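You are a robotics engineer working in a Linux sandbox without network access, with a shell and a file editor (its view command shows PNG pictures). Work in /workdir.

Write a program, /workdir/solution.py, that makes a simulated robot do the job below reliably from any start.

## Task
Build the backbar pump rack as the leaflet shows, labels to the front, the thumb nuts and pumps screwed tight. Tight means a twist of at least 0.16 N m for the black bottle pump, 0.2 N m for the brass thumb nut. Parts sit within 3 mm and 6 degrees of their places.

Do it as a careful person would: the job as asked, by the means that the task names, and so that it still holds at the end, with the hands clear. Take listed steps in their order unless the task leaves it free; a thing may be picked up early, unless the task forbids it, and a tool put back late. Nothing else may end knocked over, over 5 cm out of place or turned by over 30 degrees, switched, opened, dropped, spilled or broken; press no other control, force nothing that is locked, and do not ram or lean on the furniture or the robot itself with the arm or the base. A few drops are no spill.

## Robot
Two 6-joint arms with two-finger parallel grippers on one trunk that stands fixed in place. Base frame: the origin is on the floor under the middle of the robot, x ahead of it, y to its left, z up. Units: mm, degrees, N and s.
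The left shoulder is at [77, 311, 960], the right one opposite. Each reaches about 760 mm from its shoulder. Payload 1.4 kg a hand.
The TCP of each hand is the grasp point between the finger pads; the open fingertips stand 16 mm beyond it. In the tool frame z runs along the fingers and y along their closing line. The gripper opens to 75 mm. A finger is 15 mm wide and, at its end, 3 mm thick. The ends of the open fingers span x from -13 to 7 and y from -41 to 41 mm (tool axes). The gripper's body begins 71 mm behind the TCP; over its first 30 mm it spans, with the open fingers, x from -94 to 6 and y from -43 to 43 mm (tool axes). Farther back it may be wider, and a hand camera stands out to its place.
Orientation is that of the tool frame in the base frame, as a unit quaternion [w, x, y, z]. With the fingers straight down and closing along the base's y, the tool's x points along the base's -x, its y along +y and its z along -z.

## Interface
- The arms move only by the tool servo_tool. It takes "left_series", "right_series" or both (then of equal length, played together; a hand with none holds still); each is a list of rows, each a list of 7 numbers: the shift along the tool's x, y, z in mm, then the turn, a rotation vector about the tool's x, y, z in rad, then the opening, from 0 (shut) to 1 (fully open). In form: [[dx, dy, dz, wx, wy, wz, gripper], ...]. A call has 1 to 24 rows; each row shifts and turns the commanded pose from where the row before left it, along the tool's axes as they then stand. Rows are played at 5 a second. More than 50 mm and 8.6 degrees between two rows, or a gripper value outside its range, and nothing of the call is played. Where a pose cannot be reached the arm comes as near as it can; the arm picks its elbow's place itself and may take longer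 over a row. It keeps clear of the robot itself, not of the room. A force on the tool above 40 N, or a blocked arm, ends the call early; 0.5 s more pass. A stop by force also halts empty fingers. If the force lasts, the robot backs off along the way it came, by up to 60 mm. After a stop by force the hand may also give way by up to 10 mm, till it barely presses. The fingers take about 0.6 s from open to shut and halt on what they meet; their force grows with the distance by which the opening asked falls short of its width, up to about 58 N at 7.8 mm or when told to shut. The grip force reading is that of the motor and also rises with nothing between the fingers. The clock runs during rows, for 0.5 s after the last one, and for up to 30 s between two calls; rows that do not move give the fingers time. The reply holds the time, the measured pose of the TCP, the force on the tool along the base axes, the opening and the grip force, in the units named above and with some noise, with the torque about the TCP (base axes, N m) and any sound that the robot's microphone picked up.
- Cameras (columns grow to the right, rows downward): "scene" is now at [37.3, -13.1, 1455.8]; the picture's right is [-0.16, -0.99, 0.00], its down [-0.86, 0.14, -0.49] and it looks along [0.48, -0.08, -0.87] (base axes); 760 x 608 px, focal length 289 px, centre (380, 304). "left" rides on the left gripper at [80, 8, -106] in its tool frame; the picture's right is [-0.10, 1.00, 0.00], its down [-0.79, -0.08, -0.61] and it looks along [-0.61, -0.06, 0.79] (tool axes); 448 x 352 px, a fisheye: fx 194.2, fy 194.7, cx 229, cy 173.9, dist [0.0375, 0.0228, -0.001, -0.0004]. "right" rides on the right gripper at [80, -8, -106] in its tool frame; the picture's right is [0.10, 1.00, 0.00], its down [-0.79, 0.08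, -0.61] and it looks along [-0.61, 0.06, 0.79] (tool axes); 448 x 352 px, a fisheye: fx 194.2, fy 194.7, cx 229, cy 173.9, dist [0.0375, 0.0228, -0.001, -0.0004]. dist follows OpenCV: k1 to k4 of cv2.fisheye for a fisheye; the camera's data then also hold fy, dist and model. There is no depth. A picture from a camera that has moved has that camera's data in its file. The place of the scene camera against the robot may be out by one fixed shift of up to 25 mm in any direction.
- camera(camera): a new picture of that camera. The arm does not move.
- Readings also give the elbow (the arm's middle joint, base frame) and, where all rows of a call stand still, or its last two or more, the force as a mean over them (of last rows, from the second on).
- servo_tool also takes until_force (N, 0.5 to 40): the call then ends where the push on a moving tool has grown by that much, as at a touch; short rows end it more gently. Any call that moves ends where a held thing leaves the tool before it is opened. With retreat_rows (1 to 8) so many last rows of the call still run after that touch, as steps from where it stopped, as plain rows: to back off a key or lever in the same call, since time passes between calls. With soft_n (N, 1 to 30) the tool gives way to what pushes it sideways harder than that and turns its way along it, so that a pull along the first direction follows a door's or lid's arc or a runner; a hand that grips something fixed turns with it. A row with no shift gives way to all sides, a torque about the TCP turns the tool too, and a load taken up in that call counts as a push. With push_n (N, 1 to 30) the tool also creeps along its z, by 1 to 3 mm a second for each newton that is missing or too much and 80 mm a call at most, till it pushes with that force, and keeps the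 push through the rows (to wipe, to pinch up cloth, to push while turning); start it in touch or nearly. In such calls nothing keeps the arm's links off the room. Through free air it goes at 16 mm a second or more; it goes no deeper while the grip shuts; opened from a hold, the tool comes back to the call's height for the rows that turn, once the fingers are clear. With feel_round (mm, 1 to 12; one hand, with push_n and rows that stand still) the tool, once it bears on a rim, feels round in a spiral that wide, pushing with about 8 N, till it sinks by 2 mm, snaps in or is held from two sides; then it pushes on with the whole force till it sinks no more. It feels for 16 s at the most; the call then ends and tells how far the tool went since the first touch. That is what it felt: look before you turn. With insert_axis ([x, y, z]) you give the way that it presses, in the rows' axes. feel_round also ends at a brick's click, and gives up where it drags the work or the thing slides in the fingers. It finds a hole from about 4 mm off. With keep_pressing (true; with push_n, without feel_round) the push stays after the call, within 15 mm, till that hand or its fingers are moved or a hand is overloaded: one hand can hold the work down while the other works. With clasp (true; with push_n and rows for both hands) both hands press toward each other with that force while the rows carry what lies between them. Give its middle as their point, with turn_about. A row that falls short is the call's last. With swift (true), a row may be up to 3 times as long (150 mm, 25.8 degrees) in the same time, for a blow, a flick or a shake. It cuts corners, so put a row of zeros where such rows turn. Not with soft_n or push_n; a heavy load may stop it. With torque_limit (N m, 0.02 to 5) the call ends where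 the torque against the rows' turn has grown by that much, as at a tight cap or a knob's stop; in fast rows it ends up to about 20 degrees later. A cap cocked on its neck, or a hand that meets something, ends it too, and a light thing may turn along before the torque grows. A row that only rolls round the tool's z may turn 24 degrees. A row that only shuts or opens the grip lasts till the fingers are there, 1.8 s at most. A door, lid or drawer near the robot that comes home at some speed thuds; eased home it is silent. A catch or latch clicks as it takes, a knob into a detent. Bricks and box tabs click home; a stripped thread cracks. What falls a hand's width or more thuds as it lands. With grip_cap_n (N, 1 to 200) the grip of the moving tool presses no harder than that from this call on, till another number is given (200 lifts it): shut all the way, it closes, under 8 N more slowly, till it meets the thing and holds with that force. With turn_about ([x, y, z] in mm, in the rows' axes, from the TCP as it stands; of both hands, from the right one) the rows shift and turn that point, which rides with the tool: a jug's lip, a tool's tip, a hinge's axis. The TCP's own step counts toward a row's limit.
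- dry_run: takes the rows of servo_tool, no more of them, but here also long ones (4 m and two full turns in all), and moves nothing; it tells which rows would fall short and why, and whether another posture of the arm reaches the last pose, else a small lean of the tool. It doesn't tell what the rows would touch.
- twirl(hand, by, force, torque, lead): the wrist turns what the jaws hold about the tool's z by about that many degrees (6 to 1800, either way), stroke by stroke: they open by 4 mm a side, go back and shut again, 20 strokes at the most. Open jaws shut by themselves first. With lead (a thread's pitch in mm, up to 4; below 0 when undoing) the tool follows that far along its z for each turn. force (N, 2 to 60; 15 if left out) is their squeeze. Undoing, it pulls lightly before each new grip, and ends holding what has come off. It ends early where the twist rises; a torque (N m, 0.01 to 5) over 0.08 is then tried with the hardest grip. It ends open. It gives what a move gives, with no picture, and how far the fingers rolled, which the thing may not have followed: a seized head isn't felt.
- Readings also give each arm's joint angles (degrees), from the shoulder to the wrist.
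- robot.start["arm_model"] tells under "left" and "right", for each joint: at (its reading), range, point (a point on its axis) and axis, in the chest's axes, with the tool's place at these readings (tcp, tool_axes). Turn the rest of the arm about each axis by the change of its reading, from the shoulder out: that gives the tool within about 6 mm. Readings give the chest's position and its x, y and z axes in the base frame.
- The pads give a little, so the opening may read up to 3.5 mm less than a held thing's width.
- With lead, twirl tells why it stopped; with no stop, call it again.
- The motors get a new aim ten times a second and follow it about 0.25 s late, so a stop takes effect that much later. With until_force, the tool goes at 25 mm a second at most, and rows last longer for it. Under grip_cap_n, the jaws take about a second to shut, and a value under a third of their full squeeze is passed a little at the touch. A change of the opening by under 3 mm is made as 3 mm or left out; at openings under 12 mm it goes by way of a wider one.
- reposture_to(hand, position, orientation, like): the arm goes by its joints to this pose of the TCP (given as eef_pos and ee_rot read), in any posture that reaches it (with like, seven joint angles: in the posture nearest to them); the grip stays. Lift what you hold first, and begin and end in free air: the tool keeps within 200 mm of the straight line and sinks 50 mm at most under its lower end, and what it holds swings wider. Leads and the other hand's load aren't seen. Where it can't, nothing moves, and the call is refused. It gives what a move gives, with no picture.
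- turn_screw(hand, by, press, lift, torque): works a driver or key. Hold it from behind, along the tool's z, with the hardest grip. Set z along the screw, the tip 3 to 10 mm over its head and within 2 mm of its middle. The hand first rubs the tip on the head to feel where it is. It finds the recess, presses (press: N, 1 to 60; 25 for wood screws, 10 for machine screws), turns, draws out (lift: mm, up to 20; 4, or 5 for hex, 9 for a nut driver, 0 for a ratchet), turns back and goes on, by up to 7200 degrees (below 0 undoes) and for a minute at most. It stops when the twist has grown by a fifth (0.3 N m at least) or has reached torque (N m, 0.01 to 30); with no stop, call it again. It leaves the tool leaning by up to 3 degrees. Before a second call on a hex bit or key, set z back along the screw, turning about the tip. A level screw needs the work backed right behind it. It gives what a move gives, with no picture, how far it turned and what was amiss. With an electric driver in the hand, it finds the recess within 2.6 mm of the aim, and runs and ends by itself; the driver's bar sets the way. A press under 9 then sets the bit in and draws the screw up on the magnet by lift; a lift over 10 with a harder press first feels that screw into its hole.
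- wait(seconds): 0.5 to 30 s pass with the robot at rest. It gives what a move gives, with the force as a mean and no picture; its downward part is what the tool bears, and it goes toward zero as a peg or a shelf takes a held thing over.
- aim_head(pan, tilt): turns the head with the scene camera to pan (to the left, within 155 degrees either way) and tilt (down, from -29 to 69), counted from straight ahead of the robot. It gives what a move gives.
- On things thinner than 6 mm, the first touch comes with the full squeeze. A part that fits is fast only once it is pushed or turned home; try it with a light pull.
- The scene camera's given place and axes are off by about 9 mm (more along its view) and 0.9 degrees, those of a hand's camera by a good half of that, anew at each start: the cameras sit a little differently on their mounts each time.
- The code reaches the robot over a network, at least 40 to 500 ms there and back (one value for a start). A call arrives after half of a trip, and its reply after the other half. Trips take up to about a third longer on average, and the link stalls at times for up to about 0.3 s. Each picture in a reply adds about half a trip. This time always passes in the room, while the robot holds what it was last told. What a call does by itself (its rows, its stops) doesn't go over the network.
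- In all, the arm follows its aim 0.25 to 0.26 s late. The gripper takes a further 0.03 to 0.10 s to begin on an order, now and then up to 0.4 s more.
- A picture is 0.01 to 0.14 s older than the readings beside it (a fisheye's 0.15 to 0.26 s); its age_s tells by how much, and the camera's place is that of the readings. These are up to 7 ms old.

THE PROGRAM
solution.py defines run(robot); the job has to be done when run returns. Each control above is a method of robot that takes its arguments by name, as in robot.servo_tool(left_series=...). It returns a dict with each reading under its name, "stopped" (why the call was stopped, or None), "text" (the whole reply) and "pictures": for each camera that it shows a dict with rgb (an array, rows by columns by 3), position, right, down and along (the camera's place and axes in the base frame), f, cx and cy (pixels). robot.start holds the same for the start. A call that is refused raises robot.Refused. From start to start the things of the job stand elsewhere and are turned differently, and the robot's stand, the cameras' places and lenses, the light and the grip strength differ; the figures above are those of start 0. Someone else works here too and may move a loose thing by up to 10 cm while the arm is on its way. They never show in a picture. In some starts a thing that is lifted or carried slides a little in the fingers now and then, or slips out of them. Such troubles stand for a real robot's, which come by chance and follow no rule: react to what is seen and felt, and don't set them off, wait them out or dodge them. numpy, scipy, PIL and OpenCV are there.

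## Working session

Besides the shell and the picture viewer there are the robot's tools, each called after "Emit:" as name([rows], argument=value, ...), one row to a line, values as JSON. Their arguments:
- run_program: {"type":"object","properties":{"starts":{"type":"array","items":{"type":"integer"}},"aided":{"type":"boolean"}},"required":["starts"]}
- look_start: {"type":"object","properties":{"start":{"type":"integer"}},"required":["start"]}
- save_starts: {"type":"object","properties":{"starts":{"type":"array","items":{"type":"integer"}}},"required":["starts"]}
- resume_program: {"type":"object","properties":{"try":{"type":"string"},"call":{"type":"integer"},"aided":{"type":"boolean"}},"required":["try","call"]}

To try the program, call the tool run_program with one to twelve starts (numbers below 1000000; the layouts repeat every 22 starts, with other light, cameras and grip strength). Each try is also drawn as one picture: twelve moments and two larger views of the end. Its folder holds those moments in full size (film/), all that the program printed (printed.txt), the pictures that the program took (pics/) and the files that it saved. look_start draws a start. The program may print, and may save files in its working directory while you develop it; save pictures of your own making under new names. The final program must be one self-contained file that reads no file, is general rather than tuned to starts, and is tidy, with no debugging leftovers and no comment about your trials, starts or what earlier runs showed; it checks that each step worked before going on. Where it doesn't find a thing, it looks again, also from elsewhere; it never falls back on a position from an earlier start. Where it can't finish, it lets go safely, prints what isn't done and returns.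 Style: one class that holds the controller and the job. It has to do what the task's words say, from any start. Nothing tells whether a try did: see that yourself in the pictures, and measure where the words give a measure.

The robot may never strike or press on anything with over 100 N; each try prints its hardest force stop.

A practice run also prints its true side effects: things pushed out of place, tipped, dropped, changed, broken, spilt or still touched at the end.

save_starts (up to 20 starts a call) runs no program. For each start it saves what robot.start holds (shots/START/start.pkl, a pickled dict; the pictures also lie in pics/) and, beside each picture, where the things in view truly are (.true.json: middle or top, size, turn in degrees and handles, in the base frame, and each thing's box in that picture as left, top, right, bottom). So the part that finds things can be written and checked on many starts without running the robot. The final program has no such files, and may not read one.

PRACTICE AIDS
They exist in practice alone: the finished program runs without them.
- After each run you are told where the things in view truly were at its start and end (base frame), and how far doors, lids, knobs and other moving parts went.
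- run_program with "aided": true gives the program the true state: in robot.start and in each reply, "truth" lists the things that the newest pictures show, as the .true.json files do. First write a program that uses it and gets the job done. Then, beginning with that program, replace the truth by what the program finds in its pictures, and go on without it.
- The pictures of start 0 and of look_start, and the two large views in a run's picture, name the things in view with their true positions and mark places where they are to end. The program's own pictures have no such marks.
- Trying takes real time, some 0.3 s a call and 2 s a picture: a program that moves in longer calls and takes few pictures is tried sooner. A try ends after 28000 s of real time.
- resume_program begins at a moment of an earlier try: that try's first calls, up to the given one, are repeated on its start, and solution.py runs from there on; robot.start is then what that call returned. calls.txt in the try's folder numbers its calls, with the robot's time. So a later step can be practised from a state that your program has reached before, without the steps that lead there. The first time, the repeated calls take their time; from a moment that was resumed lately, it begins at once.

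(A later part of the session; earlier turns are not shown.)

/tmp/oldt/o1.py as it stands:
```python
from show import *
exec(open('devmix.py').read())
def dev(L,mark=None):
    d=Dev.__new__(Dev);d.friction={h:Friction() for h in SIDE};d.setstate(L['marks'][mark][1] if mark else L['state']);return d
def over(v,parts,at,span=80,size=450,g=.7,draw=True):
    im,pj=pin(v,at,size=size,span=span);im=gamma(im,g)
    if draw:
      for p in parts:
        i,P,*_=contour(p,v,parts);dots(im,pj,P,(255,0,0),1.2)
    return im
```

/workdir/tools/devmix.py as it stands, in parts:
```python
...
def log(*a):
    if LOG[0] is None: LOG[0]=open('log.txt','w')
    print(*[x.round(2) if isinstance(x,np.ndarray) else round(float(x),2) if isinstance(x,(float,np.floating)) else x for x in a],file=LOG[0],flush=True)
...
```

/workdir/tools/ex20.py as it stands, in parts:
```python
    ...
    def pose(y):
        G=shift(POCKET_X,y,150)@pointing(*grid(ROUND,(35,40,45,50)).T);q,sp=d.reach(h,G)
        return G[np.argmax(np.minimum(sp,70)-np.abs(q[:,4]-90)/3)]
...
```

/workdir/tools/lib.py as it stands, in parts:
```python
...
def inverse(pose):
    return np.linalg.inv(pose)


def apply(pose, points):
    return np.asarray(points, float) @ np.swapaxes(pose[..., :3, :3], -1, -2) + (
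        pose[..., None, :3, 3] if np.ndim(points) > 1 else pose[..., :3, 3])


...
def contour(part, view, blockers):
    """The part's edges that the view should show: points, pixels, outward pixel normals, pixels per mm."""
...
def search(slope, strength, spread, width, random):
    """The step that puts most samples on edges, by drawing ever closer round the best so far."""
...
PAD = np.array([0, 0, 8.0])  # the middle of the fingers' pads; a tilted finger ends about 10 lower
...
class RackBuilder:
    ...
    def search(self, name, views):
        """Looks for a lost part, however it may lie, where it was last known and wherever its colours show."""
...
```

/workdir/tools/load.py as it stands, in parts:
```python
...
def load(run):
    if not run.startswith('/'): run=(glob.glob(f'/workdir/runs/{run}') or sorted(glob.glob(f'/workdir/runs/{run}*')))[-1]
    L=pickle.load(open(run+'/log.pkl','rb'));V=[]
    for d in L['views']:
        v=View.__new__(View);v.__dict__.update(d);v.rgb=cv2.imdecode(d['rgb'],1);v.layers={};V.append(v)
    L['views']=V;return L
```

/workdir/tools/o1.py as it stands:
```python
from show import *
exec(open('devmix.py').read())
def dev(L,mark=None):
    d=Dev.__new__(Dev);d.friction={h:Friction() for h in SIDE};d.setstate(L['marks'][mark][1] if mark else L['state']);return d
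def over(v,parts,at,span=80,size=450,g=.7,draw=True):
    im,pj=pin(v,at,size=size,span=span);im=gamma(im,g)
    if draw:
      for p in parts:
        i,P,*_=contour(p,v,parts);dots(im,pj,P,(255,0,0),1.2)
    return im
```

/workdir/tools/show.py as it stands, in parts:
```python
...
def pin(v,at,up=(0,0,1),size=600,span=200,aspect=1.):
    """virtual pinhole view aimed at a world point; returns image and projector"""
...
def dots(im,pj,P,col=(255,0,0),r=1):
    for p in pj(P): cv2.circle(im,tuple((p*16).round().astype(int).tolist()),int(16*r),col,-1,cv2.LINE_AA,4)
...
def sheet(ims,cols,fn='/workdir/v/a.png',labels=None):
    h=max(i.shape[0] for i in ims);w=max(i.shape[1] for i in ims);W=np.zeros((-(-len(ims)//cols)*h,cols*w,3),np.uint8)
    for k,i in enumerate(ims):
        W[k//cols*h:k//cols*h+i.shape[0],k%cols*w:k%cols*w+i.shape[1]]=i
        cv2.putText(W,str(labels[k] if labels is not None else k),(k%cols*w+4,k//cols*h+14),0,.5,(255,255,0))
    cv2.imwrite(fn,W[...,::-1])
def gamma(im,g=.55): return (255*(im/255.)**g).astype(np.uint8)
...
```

```bash
cd /workdir; awk '$1>=385 && $1<=470 || /ERR/' runs/039_start9/log.txt | grep -vE "settle|colour" | sed -n '/plan nut/,$p' | cut -c1-170 | head -60; echo ......; sed -n '/INSPECT nut 1 True at \[  6. 371/,/DONE/p' runs/039_start9/log.txt | grep -vE "settle|colour" | cut -c1-170
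```

```text
426 857 plan nut 1 left [ 4.21  7.53 36.8  43.34] 33.41 40.0 25.5
428 864 match nut 1 1 [0.71] 43.02 [-0.75  0.23  0.71 -0.   -0.   -0.  ] [1.25 0.37 0.58]
428 864 match nut 1 1 [0.7] 42.62 [-0.11 -0.31  0.26 -0.    0.   -0.  ] [0.85 0.3  0.39]
430 867 match nut 1 1 [0.8] 43.21 [ 0.71  1.1  -0.05 -0.01 -0.03 -0.16] [0.55 0.4  0.46]
430 867 match nut 1 2 [0.74] 84.57 [-0.31 -0.25  0.   -0.01 -0.01 -0.08] [0.5  0.29 0.33]
433 872 match nut 1 3 [0.63] 111.12 [-0.04 -0.11 -0.18 -0.01 -0.02 -0.12] [0.43 0.24 0.25]
437 878 closed 24.2 55.1
439 880 in hand nut 1 0.38 17.1 [ 0.01 -0.05  1.46 -0.01 -0.37 -0.02] [0.4  0.33 0.22 0.58 0.89 1.49] 24.2
439 880 in hand nut 1 0.39 17.51 [ 0.4  -0.17  1.47  0.01 -1.49 -0.04] [1.7  0.42 0.35 1.48 1.53 2.97] 24.2
441 882 in hand nut 1 0.37 16.64 [-0.01 -0.09  1.45 -0.01 -0.36  0.  ] [0.4  0.34 0.24 0.58 0.87 1.5 ] 23.9
441 882 in hand nut 1 0.39 18.1 [ 0.39 -0.29  1.47 -0.04 -1.41 -0.02] [1.73 0.45 0.56 1.52 1.44 3.  ] 23.9
441 882 match rack 1 [0.64 0.68 0.71 0.66 0.87] 449.95 [-1.    2.3  -1.03  0.    0.1   0.26] [0.21 0.15 0.15]
   ERR nut 1 [-2.7  1.4  0.3] tilt 1 0.1 az 1 rack [524.0, -85.0, 801.0] -90.0
444 886 in hand nut 1 0.42 19.11 [ 0.   -0.1   1.45 -0.03 -0.36  0.  ] [0.4  0.32 0.24 0.58 0.88 1.5 ] 23.9
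444 886 match rack 1 [0.59 0.61 0.67 0.6  0.84] 421.35 [ 0.8  -0.15  0.98  0.05  0.02 -0.04] [0.21 0.15 0.14]
   ERR nut 1 [-1.6  1.   0.7] tilt 1 0.4 az 2 rack [524.0, -85.0, 801.0] -90.0
451 899 touched 0 [-1.1  0. ] 0.62 [-0.53 -0.74 -1.3 ] [-0.08  1.17 -0.08 -0.23 -0.01 -0.04]
452 901 stage -45.45 [ 1.9  -0.7  -0.98] [-0.24  0.78 -0.71  0.73 -0.41 -0.47]
452 901 twisted [ 1.9  -0.7  -0.98]
453 902 pulled 5.56 [-2.2, 1.0, -2.4]
456 906 in hand nut 1 0.35 15.76 [ 0.01 -0.03  1.36 -0.04 -0.24  0.  ] [0.4  0.32 0.25 0.58 0.92 1.5 ] 23.6
456 906 in hand nut 1 0.42 19.1 [ 0.6  -0.19  1.59 -0.06 -2.02 -0.03] [1.69 0.42 0.56 1.45 1.42 3.  ] 23.6
456 906 match rack 1 [0.64 0.65 0.68 0.55 0.85] 437.93 [-0.74 -1.06  0.12 -0.01  0.03  0.07] [0.21 0.15 0.14]
   ERR nut 1 [-1.5  1.2  1.7] tilt 2 0.4 az 0 rack [524.0, -85.0, 801.0] -90.0
458 910 touched 1 [-1.1  0. ] 0.24 [-1.   -0.08 -0.78] [-0.04  1.3  -0.62  0.22 -0.07  0.13]
461 913 in hand nut 1 0.36 16.28 [ 0.   -0.07  1.3  -0.06 -0.2  -0.  ] [0.4  0.31 0.26 0.58 0.94 1.5 ] 23.6
461 913 in hand nut 1 0.4 18.56 [ 0.6  -0.22  1.58 -0.13 -2.02 -0.06] [1.68 0.41 0.59 1.43 1.49 3.  ] 23.6
461 913 match rack 1 [0.64 0.66 0.67 0.58 0.84] 433.42 [-0.34  0.21 -0.29  0.03  0.03 -0.03] [0.21 0.15 0.14]
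   ERR nut 1 [-1.7  1.   1.5] tilt 2 0.7 az 2 rack [524.0, -85.0, 801.0] -90.0
469 928 touched 2 [-2.4  0. ] 0.63 [-2.09 -0.04 -0.87] [-0.17  1.22 -0.6   0.07 -0.05  0.1 ]
   ERR nut 1 [-1.3  1.3  1.6] tilt 2 0.2 az 1 rack [524.0, -85.0, 801.0] -90.0
   ERR nut 1 [-2.2  0.9  0.9] tilt 1 0.2 az 1 rack [524.0, -85.0, 801.0] -90.0
   ERR nut 1 [-1.1  1.   1.5] tilt 2 1.1 az 3 rack [524.0, -85.0, 801.0] -90.0
   ERR nut 1 [-1.5  0.6  2.1] tilt 2 2.0 az 5 rack [524.0, -85.0, 801.0] -90.0
   ERR nut 1 [-1.7  1.1  1.8] tilt 2 1.3 az 3 rack [524.0, -85.0, 801.0] -90.0
   ERR nut 1 [-1.8  0.7  1.6] tilt 2 2.0 az 3 rack [524.0, -85.0, 801.0] -90.0
   ERR nut 1 [-1.8  0.6  1.3] tilt 1 1.4 az 2 rack [524.0, -85.0, 801.0] -90.0
   ERR nut 1 [-2.   0.6  1. ] tilt 2 1.5 az 2 rack [524.0, -85.0, 801.0] -90.0
   ERR nut 1 [-2.5  0.8  0.5] tilt 2 1.9 az 3 rack [524.0, -85.0, 801.0] -90.0
   ERR nut 1 [-1.2  0.7  1.2] tilt 2 1.5 az 3 rack [524.0, -85.0, 801.0] -90.0
   ERR nut 1 [-1.3  0.4  1.3] tilt 2 2.5 az 4 rack [524.0, -85.0, 801.0] -90.0
   ERR nut 1 [-1.7  0.9  1.1] tilt 1 2.0 az 4 rack [524.0, -85.0, 801.0] -90.0
   ERR nut 1 [-1.7  0.1  1.1] tilt 2 1.3 az 3 rack [524.0, -85.0, 801.0] -90.0
   ERR nut 1 [-1.4  0.4  1.3] tilt 2 2.5 az 4 rack [524.0, -85.0, 801.0] -90.0
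   ERR nut 1 [-1.3  0.6  1.5] tilt 1 0.8 az 1 rack [524.0, -85.0, 801.0] -90.0
   ERR nut 1 [-1.7  0.6  2. ] tilt 2 0.5 az 0 rack [524.0, -85.0, 801.0] -90.0
   ERR nut 1 [-1.9  0.2  1.4] tilt 1 1.9 az 0 rack [524.0, -85.0, 801.0] -90.0
   ERR nut 1 [-1.5  1.   1.1] tilt 1 1.0 az -2 rack [524.0, -85.0, 801.0] -90.0
   ERR nut 1 [-1.3  0.9  1.9] tilt 1 1.4 az 0 rack [524.0, -85.0, 801.0] -90.0
   ERR nut 1 [-1.7  0.4  1.7] tilt 0 1.9 az 1 rack [524.0, -85.0, 801.0] -90.0
   ERR nut 1 [-1.   0.3  1.4] tilt 1 1.7 az 2 rack [524.0, -85.0, 801.0] -90.0
   ERR nut 1 [-1.6  0.3  1.8] tilt 1 1.0 az 0 rack [524.0, -85.0, 801.0] -90.0
   ERR nut 1 [-1.4  1.   1.5] tilt 2 0.2 az 1 rack [524.0, -85.0, 801.0] -90.0
   ERR nut 1 [-1.5  0.9  1.6] tilt 1 0.4 az 1 rack [524.0, -85.0, 801.0] -90.0
   ERR nut 1 [-1.   0.8  2. ] tilt 2 0.3 az 1 rack [524.0, -85.0, 801.0] -90.0
   ERR nut 1 [-3.   0.8  0.6] tilt 2 1.0 az 2 rack [524.0, -85.0, 801.0] -90.0
   ERR nut 1 [-3.1  1.2  0.2] tilt 2 0.5 az 2 rack [524.0, -85.0, 801.0] -90.0
   ERR nut 1 [-3.   1.6  1.1] tilt 2 0.7 az 3 rack [524.0, -85.0, 801.0] -90.0
   ERR nut 1 [-1.8  0.3  1.2] tilt 2 0.9 az 2 rack [524.0, -85.0, 801.0] -90.0
   ERR nut 1 [-0.9  0.8  1.6] tilt 2 0.3 az 1 rack [524.0, -85.0, 801.0] -90.0
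......
INSPECT nut 1 True at [  6. 371.   7.] base [542. 279. 736.] lean 0 <531 285 746 y73 t0>
MARK recovered 5 4 call 826
826 1476 plan nut 1 left [ 7.52  9.59 69.26 69.26] -35.95 50.0 25.5
828 1486 match nut 1 1 [0.76] 41.62 [ 0.07  0.94  0.13 -0.   -0.   -0.  ] [0.92 0.68 0.7 ]
828 1486 match nut 1 1 [0.76] 41.71 [-0.04  0.    0.04  0.   -0.   -0.  ] [0.66 0.53 0.46]
830 1489 match nut 1 1 [0.79] 43.65 [-0.05  0.03  0.02  0.   -0.   -0.  ] [0.57 0.31 0.48]
830 1489 match nut 1 2 [0.78] 85.29 [-0.06 -0.06  0.05  0.   -0.   -0.  ] [0.59 0.39 0.45]
832 1494 match nut 1 1 [0.88] 48.17 [ 2.55 -0.96  0.22  0.    0.    0.  ] [0.29 0.57 0.46]
832 1494 match nut 1 3 [0.74] 122.75 [-1.62  0.83  0.09  0.   -0.01  0.  ] [0.3  0.32 0.3 ]
835 1500 match nut 1 3 [0.56] 92.85 [ 0.05  0.13 -0.09  0.   -0.01 -0.  ] [0.3  0.33 0.25]
839 1507 closed 23.9 54.5
841 1509 in hand nut 1 0.46 23.7 [-0.03 -0.1  -1.05  0.07 -0.44  0.  ] [0.4  0.32 0.18 0.57 0.9  1.5 ] 23.9
843 1514 in hand nut 1 0.45 22.7 [-0.02 -0.06 -1.15  0.08 -0.42  0.01] [0.4  0.34 0.18 0.57 0.88 1.5 ] 23.9
843 1514 match rack 1 [0.68 0.67 0.66 0.63 0.85] 468.18 [0.8  3.42 0.14 0.01 0.02 0.25] [0.21 0.16 0.14]
   ERR nut 1 [-0.7  0.2  2. ] tilt 0 0.7 az -7 rack [524.0, -85.0, 801.0] -90.0
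847 1519 in hand nut 1 0.44 22.34 [-0.02 -0.07 -1.12  0.07 -0.46 -0.01] [0.4  0.34 0.17 0.57 0.89 1.5 ] 23.6
847 1519 match rack 1 [0.67 0.69 0.64 0.58 0.78] 447.84 [-1.34 -1.81 -0.19  0.02 -0.01 -0.08] [0.21 0.16 0.12]
   ERR nut 1 [-0.5  0.4  2.7] tilt 2 1.3 az -7 rack [524.0, -85.0, 801.0] -90.0
852 1528 touched 0 [-1.1  0. ] 0.5 [-2.41 -0.08 -1.54] [-0.02  1.14 -0.58  0.51  0.13  0.5 ]
853 1531 stage -46.24 [-0.3  -0.65 -0.35] [-0.18  0.82 -0.59  0.84 -0.21  0.05]
853 1531 twisted [-0.3  -0.65 -0.35]
854 1532 pulled 3.92 [0.7, -0.9, -2.2]
854 1532 entered 0 [-4.16 -4.13  2.02]
   [call 856 stopped: None ['heard: thud'] ]
DONE 1535 nut 1 <498 40 754 y54 t0> <524 -85 801 y-90 t0>
```

```bash
cd /workdir; awk '$1>=450 && $1<=765' runs/039_start9/log.txt | grep -E "touched|pulled|twisted" | cut -c1-120 | head -70; cat > tools/n3.py <<'E'
import glob,re
for f in sorted(glob.glob('/workdir/runs/03[4-9]_*/log.txt')):
    L=open(f).read().split('\n');name=None
    for i,l in enumerate(L):
        if ' plan ' in l: name=l.split()[3]
        if ' pulled ' in l and name=='nut':
            nxt=[x for x in L[i+1:i+14] if ' entered ' in x or ' stroke 0' in x or 'thud' in x or 'DONE' in x]
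            ent=' entered ' in L[i+1]
            tr=re.search(r'<(\d+) (-?\d+) (\d+)',' '.join(nxt[1:])) if ent else None
            tw=L[i-1].split('twisted')[1]
            to=[x for x in L[i-4:i] if 'touched' in x][-1].split(']')[1].split('[')[1]
            print(f.split('/')[3],'touch',to,'tw',tw,'pull',l.split()[3],L[i+1].split('[')[1] if ent else '-',tr and tr.group(3))
E
python3 tools/n3.py | sort -t'l' -k3 | awk '{print}' > v/pulls.txt; wc -l v/pulls.txt
```

```text
451 899 touched 0 [-1.1  0. ] 0.62 [-0.53 -0.74 -1.3 ] [-0.08  1.17 -0.08 -0.23 -0.01 -0.04]
452 901 twisted [ 1.9  -0.7  -0.98]
453 902 pulled 5.56 [-2.2, 1.0, -2.4]
458 910 touched 1 [-1.1  0. ] 0.24 [-1.   -0.08 -0.78] [-0.04  1.3  -0.62  0.22 -0.07  0.13]
469 928 touched 2 [-2.4  0. ] 0.63 [-2.09 -0.04 -0.87] [-0.17  1.22 -0.6   0.07 -0.05  0.1 ]
475 937 touched 3 [0.2 0. ] 0.47 [ 1.03 -0.01 -0.5 ] [ 0.02  1.18 -0.53  0.12 -0.03  0.08]
484 951 touched 4 [-1.1  1. ] 0.2 [-0.69  0.74 -0.5 ] [-0.08  1.11 -0.21 -0.17 -0.09  0.12]
489 958 touched 5 [-1.1 -1. ] 0.3 [-0.94 -1.26 -0.75] [-0.04  1.2  -0.57  0.11 -0.02  0.1 ]
493 963 touched 6 [-1.1  0. ] 0.3 [-1.09 -0.16 -1.23] [-0.1   1.16 -0.55  0.13 -0.03  0.18]
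499 972 touched 7 [-2.4  0. ] 0.29 [-2.56  0.37 -0.29] [-0.15  1.32 -0.68  0.27 -0.1   0.04]
506 983 touched 8 [0.2 0. ] 0.2 [-0.13  0.16 -0.51] [-0.07  1.3  -0.74  0.19  0.    0.17]
511 989 touched 9 [-1.1  1. ] 0.41 [ 0.03  0.3  -0.64] [-0.07  1.2  -0.63  0.06 -0.03  0.15]
518 1000 touched 10 [-1.1 -1. ] 0.28 [-0.46 -1.41 -0.35] [-0.15  1.2  -0.58  0.17  0.08  0.19]
524 1009 touched 11 [-2.4 -1. ] 0.48 [-1.8  -1.22 -0.67] [-0.05  1.12 -0.66  0.22 -0.03  0.28]
529 1016 touched 12 [-2.4  1. ] 0.21 [-2.67  1.17 -0.66] [-0.03  1.23 -0.84  0.31  0.03  0.36]
535 1025 touched 13 [0.2 1. ] 0.47 [ 0.55  0.34 -1.26] [-0.14  1.13 -0.68  0.3   0.    0.28]
542 1035 touched 14 [ 0.2 -1. ] 0.58 [ 2.24 -2.03 -1.68] [-0.04  0.97 -0.52  0.03  0.14  0.24]
547 1042 touched 15 [-3.7  0. ] 0.31 [-2.77 -0.13 -0.43] [-0.06  1.23 -0.81  0.42  0.06  0.28]
553 1050 touched 16 [1.5 0. ] 0.44 [ 3.03 -0.81 -1.91] [-0.05  1.16 -1.01  0.34  0.05  0.27]
562 1065 touched 17 [-3.7  1. ] 0.28 [-2.93  0.48 -0.08] [-0.15  1.34 -1.02  0.71  0.09  0.36]
566 1070 touched 18 [-3.7 -1. ] 0.21 [-3.39 -1.1   0.26] [-0.06  1.37 -0.87  0.33  0.06  0.4 ]
571 1078 touched 19 [ 1.5 -1. ] 0.28 [ 2.02 -1.04 -1.71] [-0.05  1.16 -0.93  0.52  0.03  0.42]
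576 1084 touched 20 [1.5 1. ] 0.31 [1.9  0.91 0.22] [-0.05  1.38 -0.98  0.43  0.06  0.31]
585 1099 touched 21 [-1.1 -2. ] 0.28 [-1.21 -2.59 -0.7 ] [-0.11  1.2  -0.83  0.38  0.09  0.27]
591 1108 touched 22 [-1.1  2. ] 0.22 [-0.45  1.78 -1.56] [-0.02  1.12 -0.88  0.61 -0.07  0.29]
601 1124 touched 23 [-2.4 -2. ] 0.78 [-1.27 -2.66 -1.09] [-0.09  1.25 -1.02  0.68 -0.02  0.38]
607 1133 touched 24 [-2.4  2. ] 0.16 [-2.09  1.22 -2.02] [-0.21  1.1  -0.94  0.58  0.02  0.28]
608 1136 twisted [ 1.06 -0.42  0.33]
609 1137 pulled 7.56 [-0.3, -0.2, -2.8]
620 1151 touched 0 [-1.1  0. ] 0.39 [-0.91 -0.1  -1.23] [-0.06  1.24 -0.91  0.6   0.03  0.32]
621 1154 twisted [ 1.53 -0.48  0.24]
622 1155 pulled 7.71 [0.0, -0.1, -1.8]
627 1162 touched 1 [-1.1  0. ] 0.43 [-1.08  0.4  -1.  ] [-0.05  1.54 -1.44  0.83 -0.1   0.36]
632 1169 touched 2 [-2.4  0. ] 0.36 [-1.51 -0.48 -0.39] [-0.07  1.48 -1.25  0.91 -0.09  0.38]
638 1178 touched 3 [0.2 0. ] 0.44 [ 0.14 -0.05 -0.45] [-0.13  1.45 -1.16  0.7  -0.06  0.4 ]
643 1186 touched 4 [-1.1  1. ] 0.38 [-0.25  0.62  0.09] [-0.07  1.51 -1.09  0.73 -0.07  0.42]
652 1200 touched 5 [-1.1 -1. ] 0.24 [-0.9  -1.16 -1.62] [-0.09  1.34 -1.06  0.78 -0.12  0.37]
657 1207 touched 6 [-1.1  0. ] 0.29 [-1.15  0.21 -0.82] [ 0.03  1.48 -1.2   0.82 -0.09  0.42]
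661 1212 touched 7 [-2.4  0. ] 0.3 [-2.38 -0.34 -0.6 ] [-0.03  1.48 -1.22  0.77 -0.07  0.37]
668 1223 touched 8 [0.2 0. ] 0.2 [ 0.69 -0.45 -0.63] [-0.11  1.41 -1.12  0.82 -0.03  0.49]
675 1234 touched 9 [-1.1  1. ] 0.43 [-1.08  1.13 -1.38] [-0.13  1.34 -0.92  0.47  0.01  0.41]
679 1239 touched 10 [-1.1 -1. ] 0.44 [-0.99 -1.45 -1.77] [-0.08  1.18 -0.81  0.5  -0.01  0.48]
683 1244 touched 11 [-2.4 -1. ] 0.42 [-2.62 -0.61 -1.35] [-0.12  1.38 -1.17  0.8  -0.04  0.32]
689 1254 touched 12 [-2.4  1. ] 0.26 [-2.18  1.12 -0.88] [-0.12  1.49 -1.32  0.91 -0.04  0.44]
694 1261 touched 13 [0.2 1. ] 0.17 [ 0.84  0.75 -0.84] [-0.01  1.44 -1.31  0.88 -0.01  0.45]
698 1266 touched 14 [ 0.2 -1. ] 0.22 [ 0.42 -0.94 -0.54] [-0.12  1.47 -1.24  0.8  -0.04  0.47]
703 1274 touched 15 [-3.7  0. ] 0.23 [-3.02 -0.28  0.05] [-0.14  1.52 -1.26  0.96 -0.05  0.42]
708 1281 touched 16 [1.5 0. ] 0.28 [ 1.61 -0.29 -1.77] [-0.06  1.31 -1.15  0.93 -0.07  0.42]
716 1293 touched 17 [-3.7  1. ] 0.26 [-4.16  1.35 -1.16] [-0.08  1.46 -1.37  0.99 -0.03  0.46]
720 1298 touched 18 [-3.7 -1. ] 0.38 [-4.18 -1.02 -0.18] [ 0.08  1.65 -1.56  1.11 -0.03  0.43]
728 1311 touched 19 [ 1.5 -1. ] 0.47 [ 1.42 -1.   -1.22] [-0.11  1.57 -1.43  0.94  0.02  0.51]
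737 1325 touched 20 [1.5 1. ] 0.61 [ 1.68  1.02 -0.46] [-0.1   1.73 -1.64  1.27  0.1   0.72]
743 1334 touched 21 [-1.1 -2. ] 0.19 [-1.38 -1.87 -1.3 ] [-0.11  1.5  -1.25  0.94  0.17  0.44]
748 1341 touched 22 [-1.1  2. ] 0.36 [-2.29  2.9  -0.8 ] [-0.1   1.73 -1.71  1.21  0.1   0.59]
754 1350 touched 23 [-2.4 -2. ] 0.39 [-2.03 -2.3  -0.47] [-0.09  1.42 -1.13  0.91  0.05  0.64]
761 1360 touched 24 [-2.4  2. ] 0.59 [-2.99  2.29 -0.51] [-0.01  1.42 -1.12  0.85  0.03  0.59]
114 v/pulls.txt
```

```bash
cd /workdir; cat > tools/n3.py <<'E'
import glob,re,numpy as np
rows=[]
for f in sorted(glob.glob('/workdir/runs/03[2-9]_*/log.txt')):
    L=open(f).read().split('\n');name=None
    for i,l in enumerate(L):
        if ' plan ' in l: name=l.split()[3]
        if ' pulled ' in l and name=='nut':
            nxt=[x for x in L[i+2:i+24] if ' stroke 0' in x or 'DONE' in x]
            ent=' entered ' in L[i+1]
            tr=re.search(r'<(\d+) (-?\d+) (\d+)',' '.join(nxt)) if ent else None
            v=lambda s:np.array(s.split(']')[0].split(),float)
            tw=v(L[i-1].split('[')[1]);to=v([x for x in L[i-4:i] if 'touched' in x][-1].split('[')[2])
            e=v(L[i+1].split('[')[1]) if ent else None
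            rows.append((float(l.split()[3]),f.split('/')[3],to[2],tw[2],np.hypot(*tw[:2]),None if e is None else e,tr and tr.group(3),l.split('[')[1][:-1]))
for r in sorted(rows,key=lambda r:r[0]):
    if r[0]>2.2 or r[6]!='865': print('%.1f %-12s touch %.1f twist dz %.1f lat %.1f'%r[:5],r[5],r[6],'F',r[7])
print(len(rows),np.histogram([r[0] for r in rows],np.arange(-1,10))[0])
E
python3 tools/n3.py
```

```text
0.1 032_start5   touch -1.1 twist dz -2.9 lat 0.2 None None F 0.3, -2.0, -7.3
0.5 032_start1   touch -2.2 twist dz 0.1 lat 0.8 None None F 1.5, 0.8, -7.9
1.1 034_start9   touch -3.6 twist dz -0.7 lat 0.5 [-1.28 -1.05 -3.29] None F 0.7, -0.5, -6.1
2.4 034_start21  touch -3.1 twist dz -1.2 lat 0.1 None None F 2.0, 1.3, -8.0
2.5 034_start21  touch -2.2 twist dz -0.9 lat 0.3 None None F 2.5, 0.3, -7.7
3.9 039_start9   touch -1.5 twist dz -0.3 lat 0.7 [-4.16 -4.13  2.02] 754 F 0.7, -0.9, -2.2
3.9 036_start32  touch -1.8 twist dz -2.4 lat 0.2 [-1.68 -0.68 -0.27] 868 F 1.3, 0.6, -3.0
4.3 034_start7   touch -2.4 twist dz -1.7 lat 0.4 None None F 0.7, -0.7, -3.2
4.5 034_start2   touch -1.2 twist dz 0.8 lat 1.5 None None F 0.6, -0.6, -2.4
4.7 039_start17  touch -1.6 twist dz 0.1 lat 1.6 [-2.43  0.8   3.11] 863 F 3.9, 1.3, -3.0
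4.7 039_start11  touch -5.2 twist dz 0.1 lat 0.9 [-3.05 -1.34 -0.39] 859 F 1.0, 0.3, -2.7
4.8 034_start16  touch 1.2 twist dz -2.4 lat 3.2 None None F 0.2, -0.5, -2.7
5.1 039_start11  touch -4.6 twist dz -1.7 lat 0.9 None None F -1.8, -2.0, -2.3
5.1 039_start17  touch -2.8 twist dz -1.1 lat 1.4 None None F 0.1, -0.4, -2.9
5.4 039_start17  touch -5.0 twist dz -3.2 lat 0.9 None None F 1.2, 0.3, -2.9
5.5 036_start39  touch -2.5 twist dz 0.1 lat 1.2 None None F -1.5, -2.1, -3.7
5.6 039_start9   touch -1.3 twist dz -1.0 lat 2.0 None None F -2.2, 1.0, -2.4
5.8 034_start16  touch 0.8 twist dz -0.4 lat 3.8 None None F -3.8, -0.1, -2.7
6.1 032_start5   touch -1.5 twist dz -0.6 lat 1.7 None None F 1.0, -0.9, -2.0
6.6 039_start17  touch -5.8 twist dz -1.2 lat 0.2 None None F 0.5, -0.2, -2.9
7.4 034_start16  touch 0.3 twist dz -0.3 lat 3.0 None None F -1.8, -0.4, -3.2
7.5 034_start0   touch -2.7 twist dz -2.8 lat 0.3 None None F -3.3, 0.4, -2.3
7.6 039_start9   touch -2.0 twist dz 0.3 lat 1.1 None None F -0.3, -0.2, -2.8
7.7 039_start9   touch -1.2 twist dz 0.2 lat 1.6 None None F 0.0, -0.1, -1.8
7.8 036_start34  touch -1.6 twist dz -0.1 lat 1.2 None None F -0.4, 0.7, -0.8
7.9 039_start17  touch -2.4 twist dz -0.8 lat 0.5 None None F 1.7, -0.9, -4.3
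8.1 039_start17  touch -5.0 twist dz -1.3 lat 0.7 None None F 0.3, -1.0, -2.1
8.2 034_start16  touch 0.5 twist dz -0.2 lat 2.5 None None F 0.6, 0.0, -3.1
8.9 039_start17  touch -5.0 twist dz -2.0 lat 0.5 None None F 0.5, 0.1, -1.4
9.1 039_start17  touch -4.7 twist dz -1.8 lat 0.5 None None F -0.8, -1.0, -2.7
9.1 039_start17  touch -4.8 twist dz -2.2 lat 1.0 None None F 0.9, -0.5, -2.5
9.2 039_start17  touch -4.6 twist dz -2.6 lat 1.4 None None F 0.2, -0.7, -2.1
9.5 034_start16  touch -1.5 twist dz 0.6 lat 1.8 None None F -0.7, -1.0, -2.1
9.6 034_start13  touch -1.2 twist dz 0.1 lat 2.1 None None F -0.5, -0.3, -3.1
9.7 039_start17  touch -3.8 twist dz -0.5 lat 0.7 None None F 0.6, -1.0, -1.9
9.8 034_start16  touch -2.2 twist dz 0.9 lat 3.0 None None F -0.1, 0.7, -3.2
9.8 039_start17  touch -4.0 twist dz -0.5 lat 1.7 None None F -0.6, -0.5, -3.1
9.8 034_start16  touch 0.9 twist dz -0.6 lat 3.6 None None F -0.2, -0.4, -2.6
9.8 039_start17  touch -5.8 twist dz -0.6 lat 2.4 None None F -0.3, -0.1, -2.5
9.8 039_start17  touch -5.5 twist dz -1.7 lat 0.8 None None F -1.8, -1.8, -1.8
10.0 039_start17  touch -2.5 twist dz -0.6 lat 1.2 None None F -3.2, -2.9, -1.9
10.1 034_start16  touch 0.5 twist dz -0.1 lat 2.1 None None F -1.6, -0.2, -3.2
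10.1 034_start16  touch -0.6 twist dz -0.2 lat 2.0 None None F 0.4, -0.3, -2.6
10.1 039_start17  touch -4.8 twist dz -1.6 lat 1.4 None None F 1.0, -1.6, -2.5
10.1 039_start17  touch -5.8 twist dz -1.1 lat 1.1 None None F -0.3, -0.8, -3.1
10.3 039_start17  touch -4.5 twist dz -2.4 lat 1.3 None None F 0.2, -0.9, -1.8
10.3 034_start7   touch -2.2 twist dz 0.8 lat 2.2 None None F 4.0, 0.8, -2.4
10.4 039_start17  touch -4.8 twist dz -1.4 lat 1.2 None None F -2.6, -0.9, -2.6
10.5 034_start0   touch -0.8 twist dz -2.1 lat 2.1 None None F -1.8, 0.7, -2.2
10.6 034_start7   touch -1.4 twist dz -0.0 lat 0.6 None None F 0.4, -0.2, -2.5
10.6 034_start16  touch -1.6 twist dz 0.5 lat 3.5 None None F -0.4, 0.3, -3.7
10.7 034_start16  touch 0.6 twist dz -0.0 lat 2.4 None None F -1.0, -0.2, -3.0
10.7 034_start16  touch -1.2 twist dz 0.1 lat 2.6 None None F 1.4, -0.9, -2.2
10.7 039_start17  touch -6.2 twist dz -0.9 lat 1.6 None None F -0.6, -1.5, -2.0
10.7 034_start16  touch -1.1 twist dz 0.5 lat 2.1 None None F 0.4, -0.3, -2.2
10.8 039_start17  touch -4.2 twist dz -0.4 lat 1.9 None None F 1.0, 1.3, -3.9
10.9 034_start16  touch -1.5 twist dz -0.3 lat 4.0 None None F -0.6, 0.1, -2.5
10.9 039_start17  touch -3.4 twist dz -1.7 lat 1.3 None None F 1.0, 0.0, -1.8
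11.1 034_start16  touch -1.2 twist dz -0.1 lat 3.8 None None F -0.9, -0.8, -3.2
11.1 034_start16  touch 0.1 twist dz -0.0 lat 1.9 None None F 0.2, -0.2, -2.3
11.2 034_start0   touch -3.0 twist dz -2.1 lat 1.5 None None F 0.9, -0.2, -2.5
11.2 034_start16  touch -0.8 twist dz -0.1 lat 2.9 None None F -1.0, -1.6, -1.5
11.3 039_start17  touch -4.1 twist dz -0.7 lat 1.4 None None F 0.2, -0.2, -2.0
11.4 039_start17  touch -4.3 twist dz 0.1 lat 2.0 None None F 0.3, -1.1, -2.6
11.4 034_start16  touch -1.0 twist dz -0.8 lat 3.0 None None F -0.7, 0.2, -2.3
11.5 034_start13  touch -1.2 twist dz 0.4 lat 1.1 None None F 0.4, -1.0, -1.9
11.5 034_start16  touch -1.4 twist dz -0.9 lat 2.6 None None F -0.8, 0.1, -1.9
11.5 034_start16  touch -1.3 twist dz 0.3 lat 2.8 None None F -1.3, -0.7, -3.1
11.5 034_start0   touch -1.1 twist dz -2.5 lat 0.8 None None F 2.6, -0.5, -3.4
12.3 034_start16  touch -1.9 twist dz -0.9 lat 1.6 None None F -1.6, -0.6, -3.0
12.3 039_start17  touch -3.7 twist dz -0.7 lat 0.8 None None F 1.1, 0.2, -2.4
12.6 034_start7   touch -1.5 twist dz 0.2 lat 1.5 None None F 0.9, -0.2, -1.8
12.6 034_start16  touch -0.4 twist dz -0.6 lat 0.8 None None F 3.0, -0.5, -1.3
12.9 034_start16  touch -1.3 twist dz -0.3 lat 1.2 None None F 1.8, -0.3, -1.8
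12.9 034_start7   touch -2.1 twist dz 0.3 lat 1.5 None None F -0.8, 0.2, -2.3
117 [ 1 23 19  4  2  5  6  2  6  3]
```

```bash
cd /workdir; sed -e "s/name=='nut'/name=='pump'/" -e "s/if r\[0\]>2.2 or r\[6\]!='865'/if True/" tools/n3.py > tools/n4.py; python3 tools/n4.py | cut -c1-130; sed -e "s/if r\[0\]>2.2 or r\[6\]!='865'/if r[0]<3.5/" tools/n3.py | python3 - | awk '{print $1, $NF}' | tr '\n' ';'
```

```text
-0.3 -6.3;0.0 -6.1;0.0 -8.2;0.1 -7.3;0.1 -7.1;0.2 -8.0;0.2 -6.6;0.3 -8.5;0.4 -9.2;0.4 -7.6;0.4 -7.1;0.5 -10.6;0.5 -7.2;0.5 -8.8;0.5 -7.9;0.5 -7.3;0.5 -6.6;0.6 -8.6;0.7 -7.8;0.7 -8.4;0.7 -9.5;0.9 -5.1;0.9 -9.6;1.0 -6.7;1.0 -8.1;1.1 -6.1;1.1 -8.0;1.1 -6.6;1.2 -7.0;1.2 -7.6;1.2 -7.7;1.3 -6.3;1.3 -7.3;1.3 -7.9;1.3 -8.5;1.4 -8.2;1.4 -7.3;1.7 -7.5;1.7 -6.5;1.8 -7.3;1.8 -7.5;1.9 -6.5;1.9 -7.3;2.1 -8.7;2.1 -7.1;2.4 -8.0;2.5 -7.7;117 3];Traceback (most recent call last):
  File "/workdir/tools/n4.py", line 12, in <module>
    tw=v(L[i-1].split('[')[1]);to=v([x for x in L[i-4:i] if 'touched' in x][-1].split('[')[2])
                                    ~~~~~~~~~~~~~~~~~~~~~~~~~~~~~~~~~~~~~~~^^^^
IndexError: list index out of range
```

```bash
cd /workdir; for f in runs/03[2-7]_*/log.txt; do awk -v f=$f '/ plan /{n=$4} / pulled /&&n=="pump"{print $4,$NF,f}' $f; done | sort -n | awk '{printf "%s %s %s; ", $1,$2,($1>3?substr($3,6,12):"")}'
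```

```text
-0.03 -3.2] ; 0.06 -4.8] ; 0.45 -8.3] ; 0.49 -4.5] ; 0.71 -9.0] ; 0.8 -6.6] ; 0.81 -3.4] ; 0.84 -1.3] ; 0.91 -7.0] ; 0.93 -4.4] ; 0.93 -6.8] ; 1.01 -6.4] ; 1.02 -6.3] ; 1.11 -5.3] ; 1.13 -9.3] ; 1.26 -6.2] ; 1.27 -5.2] ; 1.3 -10.6] ; 1.35 -6.3] ; 1.37 -7.5] ; 1.47 -7.9] ; 1.59 -3.3] ; 1.61 -8.4] ; 1.65 -4.1] ; 1.69 -6.3] ; 1.73 -3.9] ; 1.75 -6.6] ; 1.76 -5.2] ; 1.81 -6.9] ; 1.87 -7.2] ; 1.9 -5.6] ; 1.9 -6.1] ; 1.99 -5.4] ; 2.0 -4.9] ; 2.01 -5.7] ; 2.06 -9.0] ; 2.12 -6.3] ; 2.13 -7.2] ; 2.15 -9.3] ; 2.3 -3.8] ; 2.31 -8.5] ; 2.37 -7.3] ; 2.38 -11.5] ; 2.51 -6.4] ; 2.55 -4.8] ; 2.57 -5.4] ; 2.59 -6.2] ; 2.61 -6.0] ; 2.63 -5.1] ; 2.68 -7.1] ; 2.68 -7.2] ; 2.72 -8.5] ; 2.76 -6.7] ; 2.81 -4.3] ; 2.89 -3.9] ; 2.99 -5.2] ; 3.08 -8.5] 036_start37/; 3.17 -9.4] 034_start1/l; 3.3 -1.2] 037_start2/l; 4.03 -3.8] 037_start0/l; 7.28 -2.3] 037_start1/l; 8.01 -0.9] 037_start1/l; 8.12 -1.0] 037_start1/l; 8.19 -2.5] 037_start1/l; 9.17 -1.1] 037_start1/l; 9.18 -1.5] 037_start2/l; 9.65 0.5] 037_start2/l; 9.7 -0.8] 037_start1/l; 12.44 -0.5] 037_start2/l; 12.96 -0.9] 037_start1/l; 13.93 -1.9] 034_start12/; 13.98 -1.1] 034_start12/; 17.98 -2.5] 037_start2/l; 18.37 -1.4] 037_start2/l; 
```

```bash
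cd /workdir; sed -n '/INSPECT nut 2 True at \[ -13. -208/,/DONE/p' runs/039_start11/log.txt | grep -E "in hand|plan|closed|MARK|match nut" | cut -c1-150 | head -14;  sed -n '/INSPECT nut 2 True at \[ -19. -203/,/DONE/p' runs/039_start17/log.txt | grep -E "in hand|plan|closed|MARK|match nut" | cut -c1-150 | head -16; grep -n "identified nut" runs/039_start1[17]/log.txt | cut -c1-140
```

```text
MARK recovered 6 3 call 790
790 1766 plan nut 2 right [ 5.63 10.   51.62 55.18] -75.89 35.0 25.5
792 1778 match nut 2 1 [0.67] 40.38 [ 0.29  1.26 -0.46 -0.05 -0.05 -0.18] [0.67 0.55 0.73]
792 1778 match nut 2 1 [0.67] 40.38 [ 0.    0.05 -0.   -0.01 -0.01 -0.03] [0.55 0.45 0.48]
794 1782 match nut 2 1 [0.39] 22.16 [-1.84  0.11  0.32 -0.12 -0.11 -0.38] [1.13 0.31 0.42]
794 1782 match nut 2 2 [0.56] 62.75 [ 0.95 -0.68 -0.45 -0.04 -0.03 -0.12] [0.62 0.35 0.37]
797 1789 match nut 2 3 [0.49] 83.46 [ 0.62 -0.93 -0.34 -0.08 -0.07 -0.26] [0.41 0.31 0.32]
801 1797 closed 23.8 53.8
803 1799 in hand nut 2 0.25 11.79 [-0.08  0.02  2.05  0.01  0.01  0.02] [0.39 0.33 0.48 0.6  0.98 1.49] 23.8
803 1799 in hand nut 2 0.28 13.39 [ 0.38  0.03  1.78 -0.18  2.96 -0.25] [1.57 0.44 1.36 1.61 1.71 2.87] 23.8
806 1806 in hand nut 2 0.3 14.86 [ 0.02 -0.01  0.23  0.   -0.18  0.  ] [0.4  0.33 0.31 0.58 0.89 1.5 ] 23.8
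806 1806 in hand nut 2 0.32 14.83 [ 0.67 -0.13  1.45 -0.11  3.22 -0.02] [1.84 0.42 0.66 1.54 1.44 2.99] 23.8
810 1812 in hand nut 2 0.32 15.9 [ 0.02 -0.01  0.24  0.01 -0.21 -0.01] [0.4  0.32 0.3  0.58 0.89 1.5 ] 23.8
810 1812 in hand nut 2 0.37 17.1 [0.42 0.01 1.42 0.16 3.49 0.01] [1.8  0.39 0.63 1.58 1.47 2.99] 23.8
MARK recovered 6 3 call 574
574 1189 plan nut 2 right [ 6.65  9.   77.65 87.09] 5.91 50.0 25.5
576 1198 match nut 2 1 [0.75] 41.04 [-0.75  0.38 -0.02 -0.    0.   -0.  ] [1.04 0.51 0.7 ]
576 1198 match nut 2 1 [0.74] 40.92 [-0.04 -0.    0.01 -0.    0.   -0.  ] [0.74 0.44 0.46]
578 1203 match nut 2 1 [0.65] 33.03 [ 0.08 -0.08  0.03  0.    0.   -0.  ] [0.29 0.64 0.47]
578 1203 match nut 2 2 [0.7] 74.06 [-0.02  0.04 -0.01  0.    0.   -0.  ] [0.38 0.46 0.37]
580 1208 match nut 2 1 [0.44] 23.77 [ 1.44 -0.39  0.09  0.    0.   -0.  ] [0.33 0.47 0.49]
580 1208 match nut 2 3 [0.58] 92.04 [-1.06  0.4  -0.08  0.   -0.   -0.  ] [0.29 0.32 0.3 ]
583 1215 match nut 2 3 [0.45] 72.29 [ 0.1   0.    0.28  0.    0.   -0.  ] [0.3  0.29 0.25]
586 1221 closed 24.8 44.9
588 1222 in hand nut 2 0.4 19.42 [ 0.   -0.06  0.3   0.11 -0.19  0.03] [0.4  0.37 0.21 0.58 0.9  1.5 ] 24.8
588 1222 in hand nut 2 0.45 21.76 [ 0.33 -0.09  0.22  0.73 -2.46  0.1 ] [1.89 0.55 0.34 1.45 1.43 2.99] 24.8
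590 1226 in hand nut 2 0.37 17.92 [-0.01 -0.01  0.19  0.03 -0.55  0.01] [0.4  0.37 0.21 0.58 0.88 1.5 ] 24.8
590 1226 in hand nut 2 0.51 24.66 [ 0.39 -0.06  0.14  0.72 -3.54  0.08] [1.88 0.54 0.29 1.3  1.16 2.99] 24.8
593 1229 in hand nut 2 0.4 14.28 [ 0.01  0.01  0.06 -0.01 -0.03  0.  ] [0.4  0.39 0.25 0.58 0.93 1.5 ] 24.8
593 1229 in hand nut 2 0.43 15.3 [ 0.35  0.01  0.07 -0.1  -0.19  0.  ] [1.91 0.56 0.34 1.47 1.94 3.  ] 24.8
runs/039_start11/log.txt:383:412 874 identified nut 1 0.64 0.69 [ -40.28   69.38   21.02 -177.39  -16.07   -2.97]
runs/039_start11/log.txt:410:444 973 identified nut 1 0.52 0.52 [-163.34 -398.7    11.94  -33.65 -108.4  -113.82]
runs/039_start11/log.txt:439:505 1106 identified nut 1 0.84 0.74 [-93.62  63.54  -0.12   0.45   1.51 -10.81]
runs/039_start11/log.txt:522:606 1317 identified nut 2 0.43 0.59 [ -23.94 -164.29   12.17    6.73   95.06   58.63]
runs/039_start11/log.txt:551:638 1412 identified nut 2 0.48 0.58 [-161.72 -380.77   11.7    84.47  -26.69   24.75]
runs/039_start11/log.txt:579:700 1547 identified nut 2 0.53 0.55 [ -94.28 -373.79   11.97 -104.07    0.41   90.35]
runs/039_start11/log.txt:606:730 1638 identified nut 2 0.57 0.64 [-129.5  -287.98   11.73    2.24  128.02 -125.8 ]
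runs/039_start11/log.txt:633:790 1766 identified nut 2 0.69 0.72 [ -13.55 -206.12    1.13   21.16   -8.01   52.5 ]
runs/039_start17/log.txt:214:243 486 identified nut 1 0.73 0.69 [-91.68 -68.13  -0.44   0.08   2.94   3.72]
runs/039_start17/log.txt:247:310 627 identified nut 1 0.72 0.75 [-93.64 -65.78  -0.45  -0.4    2.08 -24.96]
runs/039_start17/log.txt:320:404 817 identified nut 2 0.74 0.7 [ -85.2  -335.6    -0.67   -0.18    2.23  -90.2 ]
runs/039_start17/log.txt:353:468 952 identified nut 2 0.57 0.62 [  -6.65 -175.84   13.57 -167.31   63.3     0.28]
runs/039_start17/log.txt:392:514 1069 identified nut 2 0.6 0.56 [-177.47 -295.56   11.7    87.65  -15.57   14.88]
runs/039_start17/log.txt:419:574 1189 identified nut 2 0.58 0.72 [ -19.14 -202.87   -0.31    0.65    1.81   -1.59]
runs/039_start17/log.txt:807:877 1733 identified nut 2 0.53 0.72 [ -24.22  -43.99   20.8  -169.92   57.89    0.9 ]
runs/039_start17/log.txt:839:912 1831 identified nut 2 0.54 0.64 [-183.77 -389.25   10.72   30.9   106.21  112.01]
```

```bash
cd /workdir/tools; export OMP_NUM_THREADS=1; cat > n5.py <<'E'
from o1 import *
ims=[];labs=[]
for s,mark,calls,hc in (('11','recovered 6 3',(786,788,790,794),(803,806)),('17','recovered 6 3',(570,572,574,580),(588,590))):
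    L=load(f'039_start{s}');d=dev(L,mark);p=d.parts['nut 2'];at=apply(p.pose,[0,0,7])
    for c in calls:
        v=min(L['views'],key=lambda v:abs(v.call-c));im,pj=pin(v,at,size=300,span=70);im=gamma(im,.7)
        i,P,*_=contour(p,v,list(d.parts.values()));dots(im,pj,P,(255,0,0),1);ims.append(im);labs.append(f'{s} {v.call}')
    for c in hc:
        v=min(L['views'],key=lambda v:abs(v.call-c));im,pj=pin(v,apply(v.pose@inverse(v.mount),PAD),size=300,span=70);ims.append(gamma(im,.7));labs.append(f'{s} {v.call}')
sheet(ims,6,labels=labs)
E
rm -f ../v/a.png; python3 n5.py
```

```text
(no output)
```

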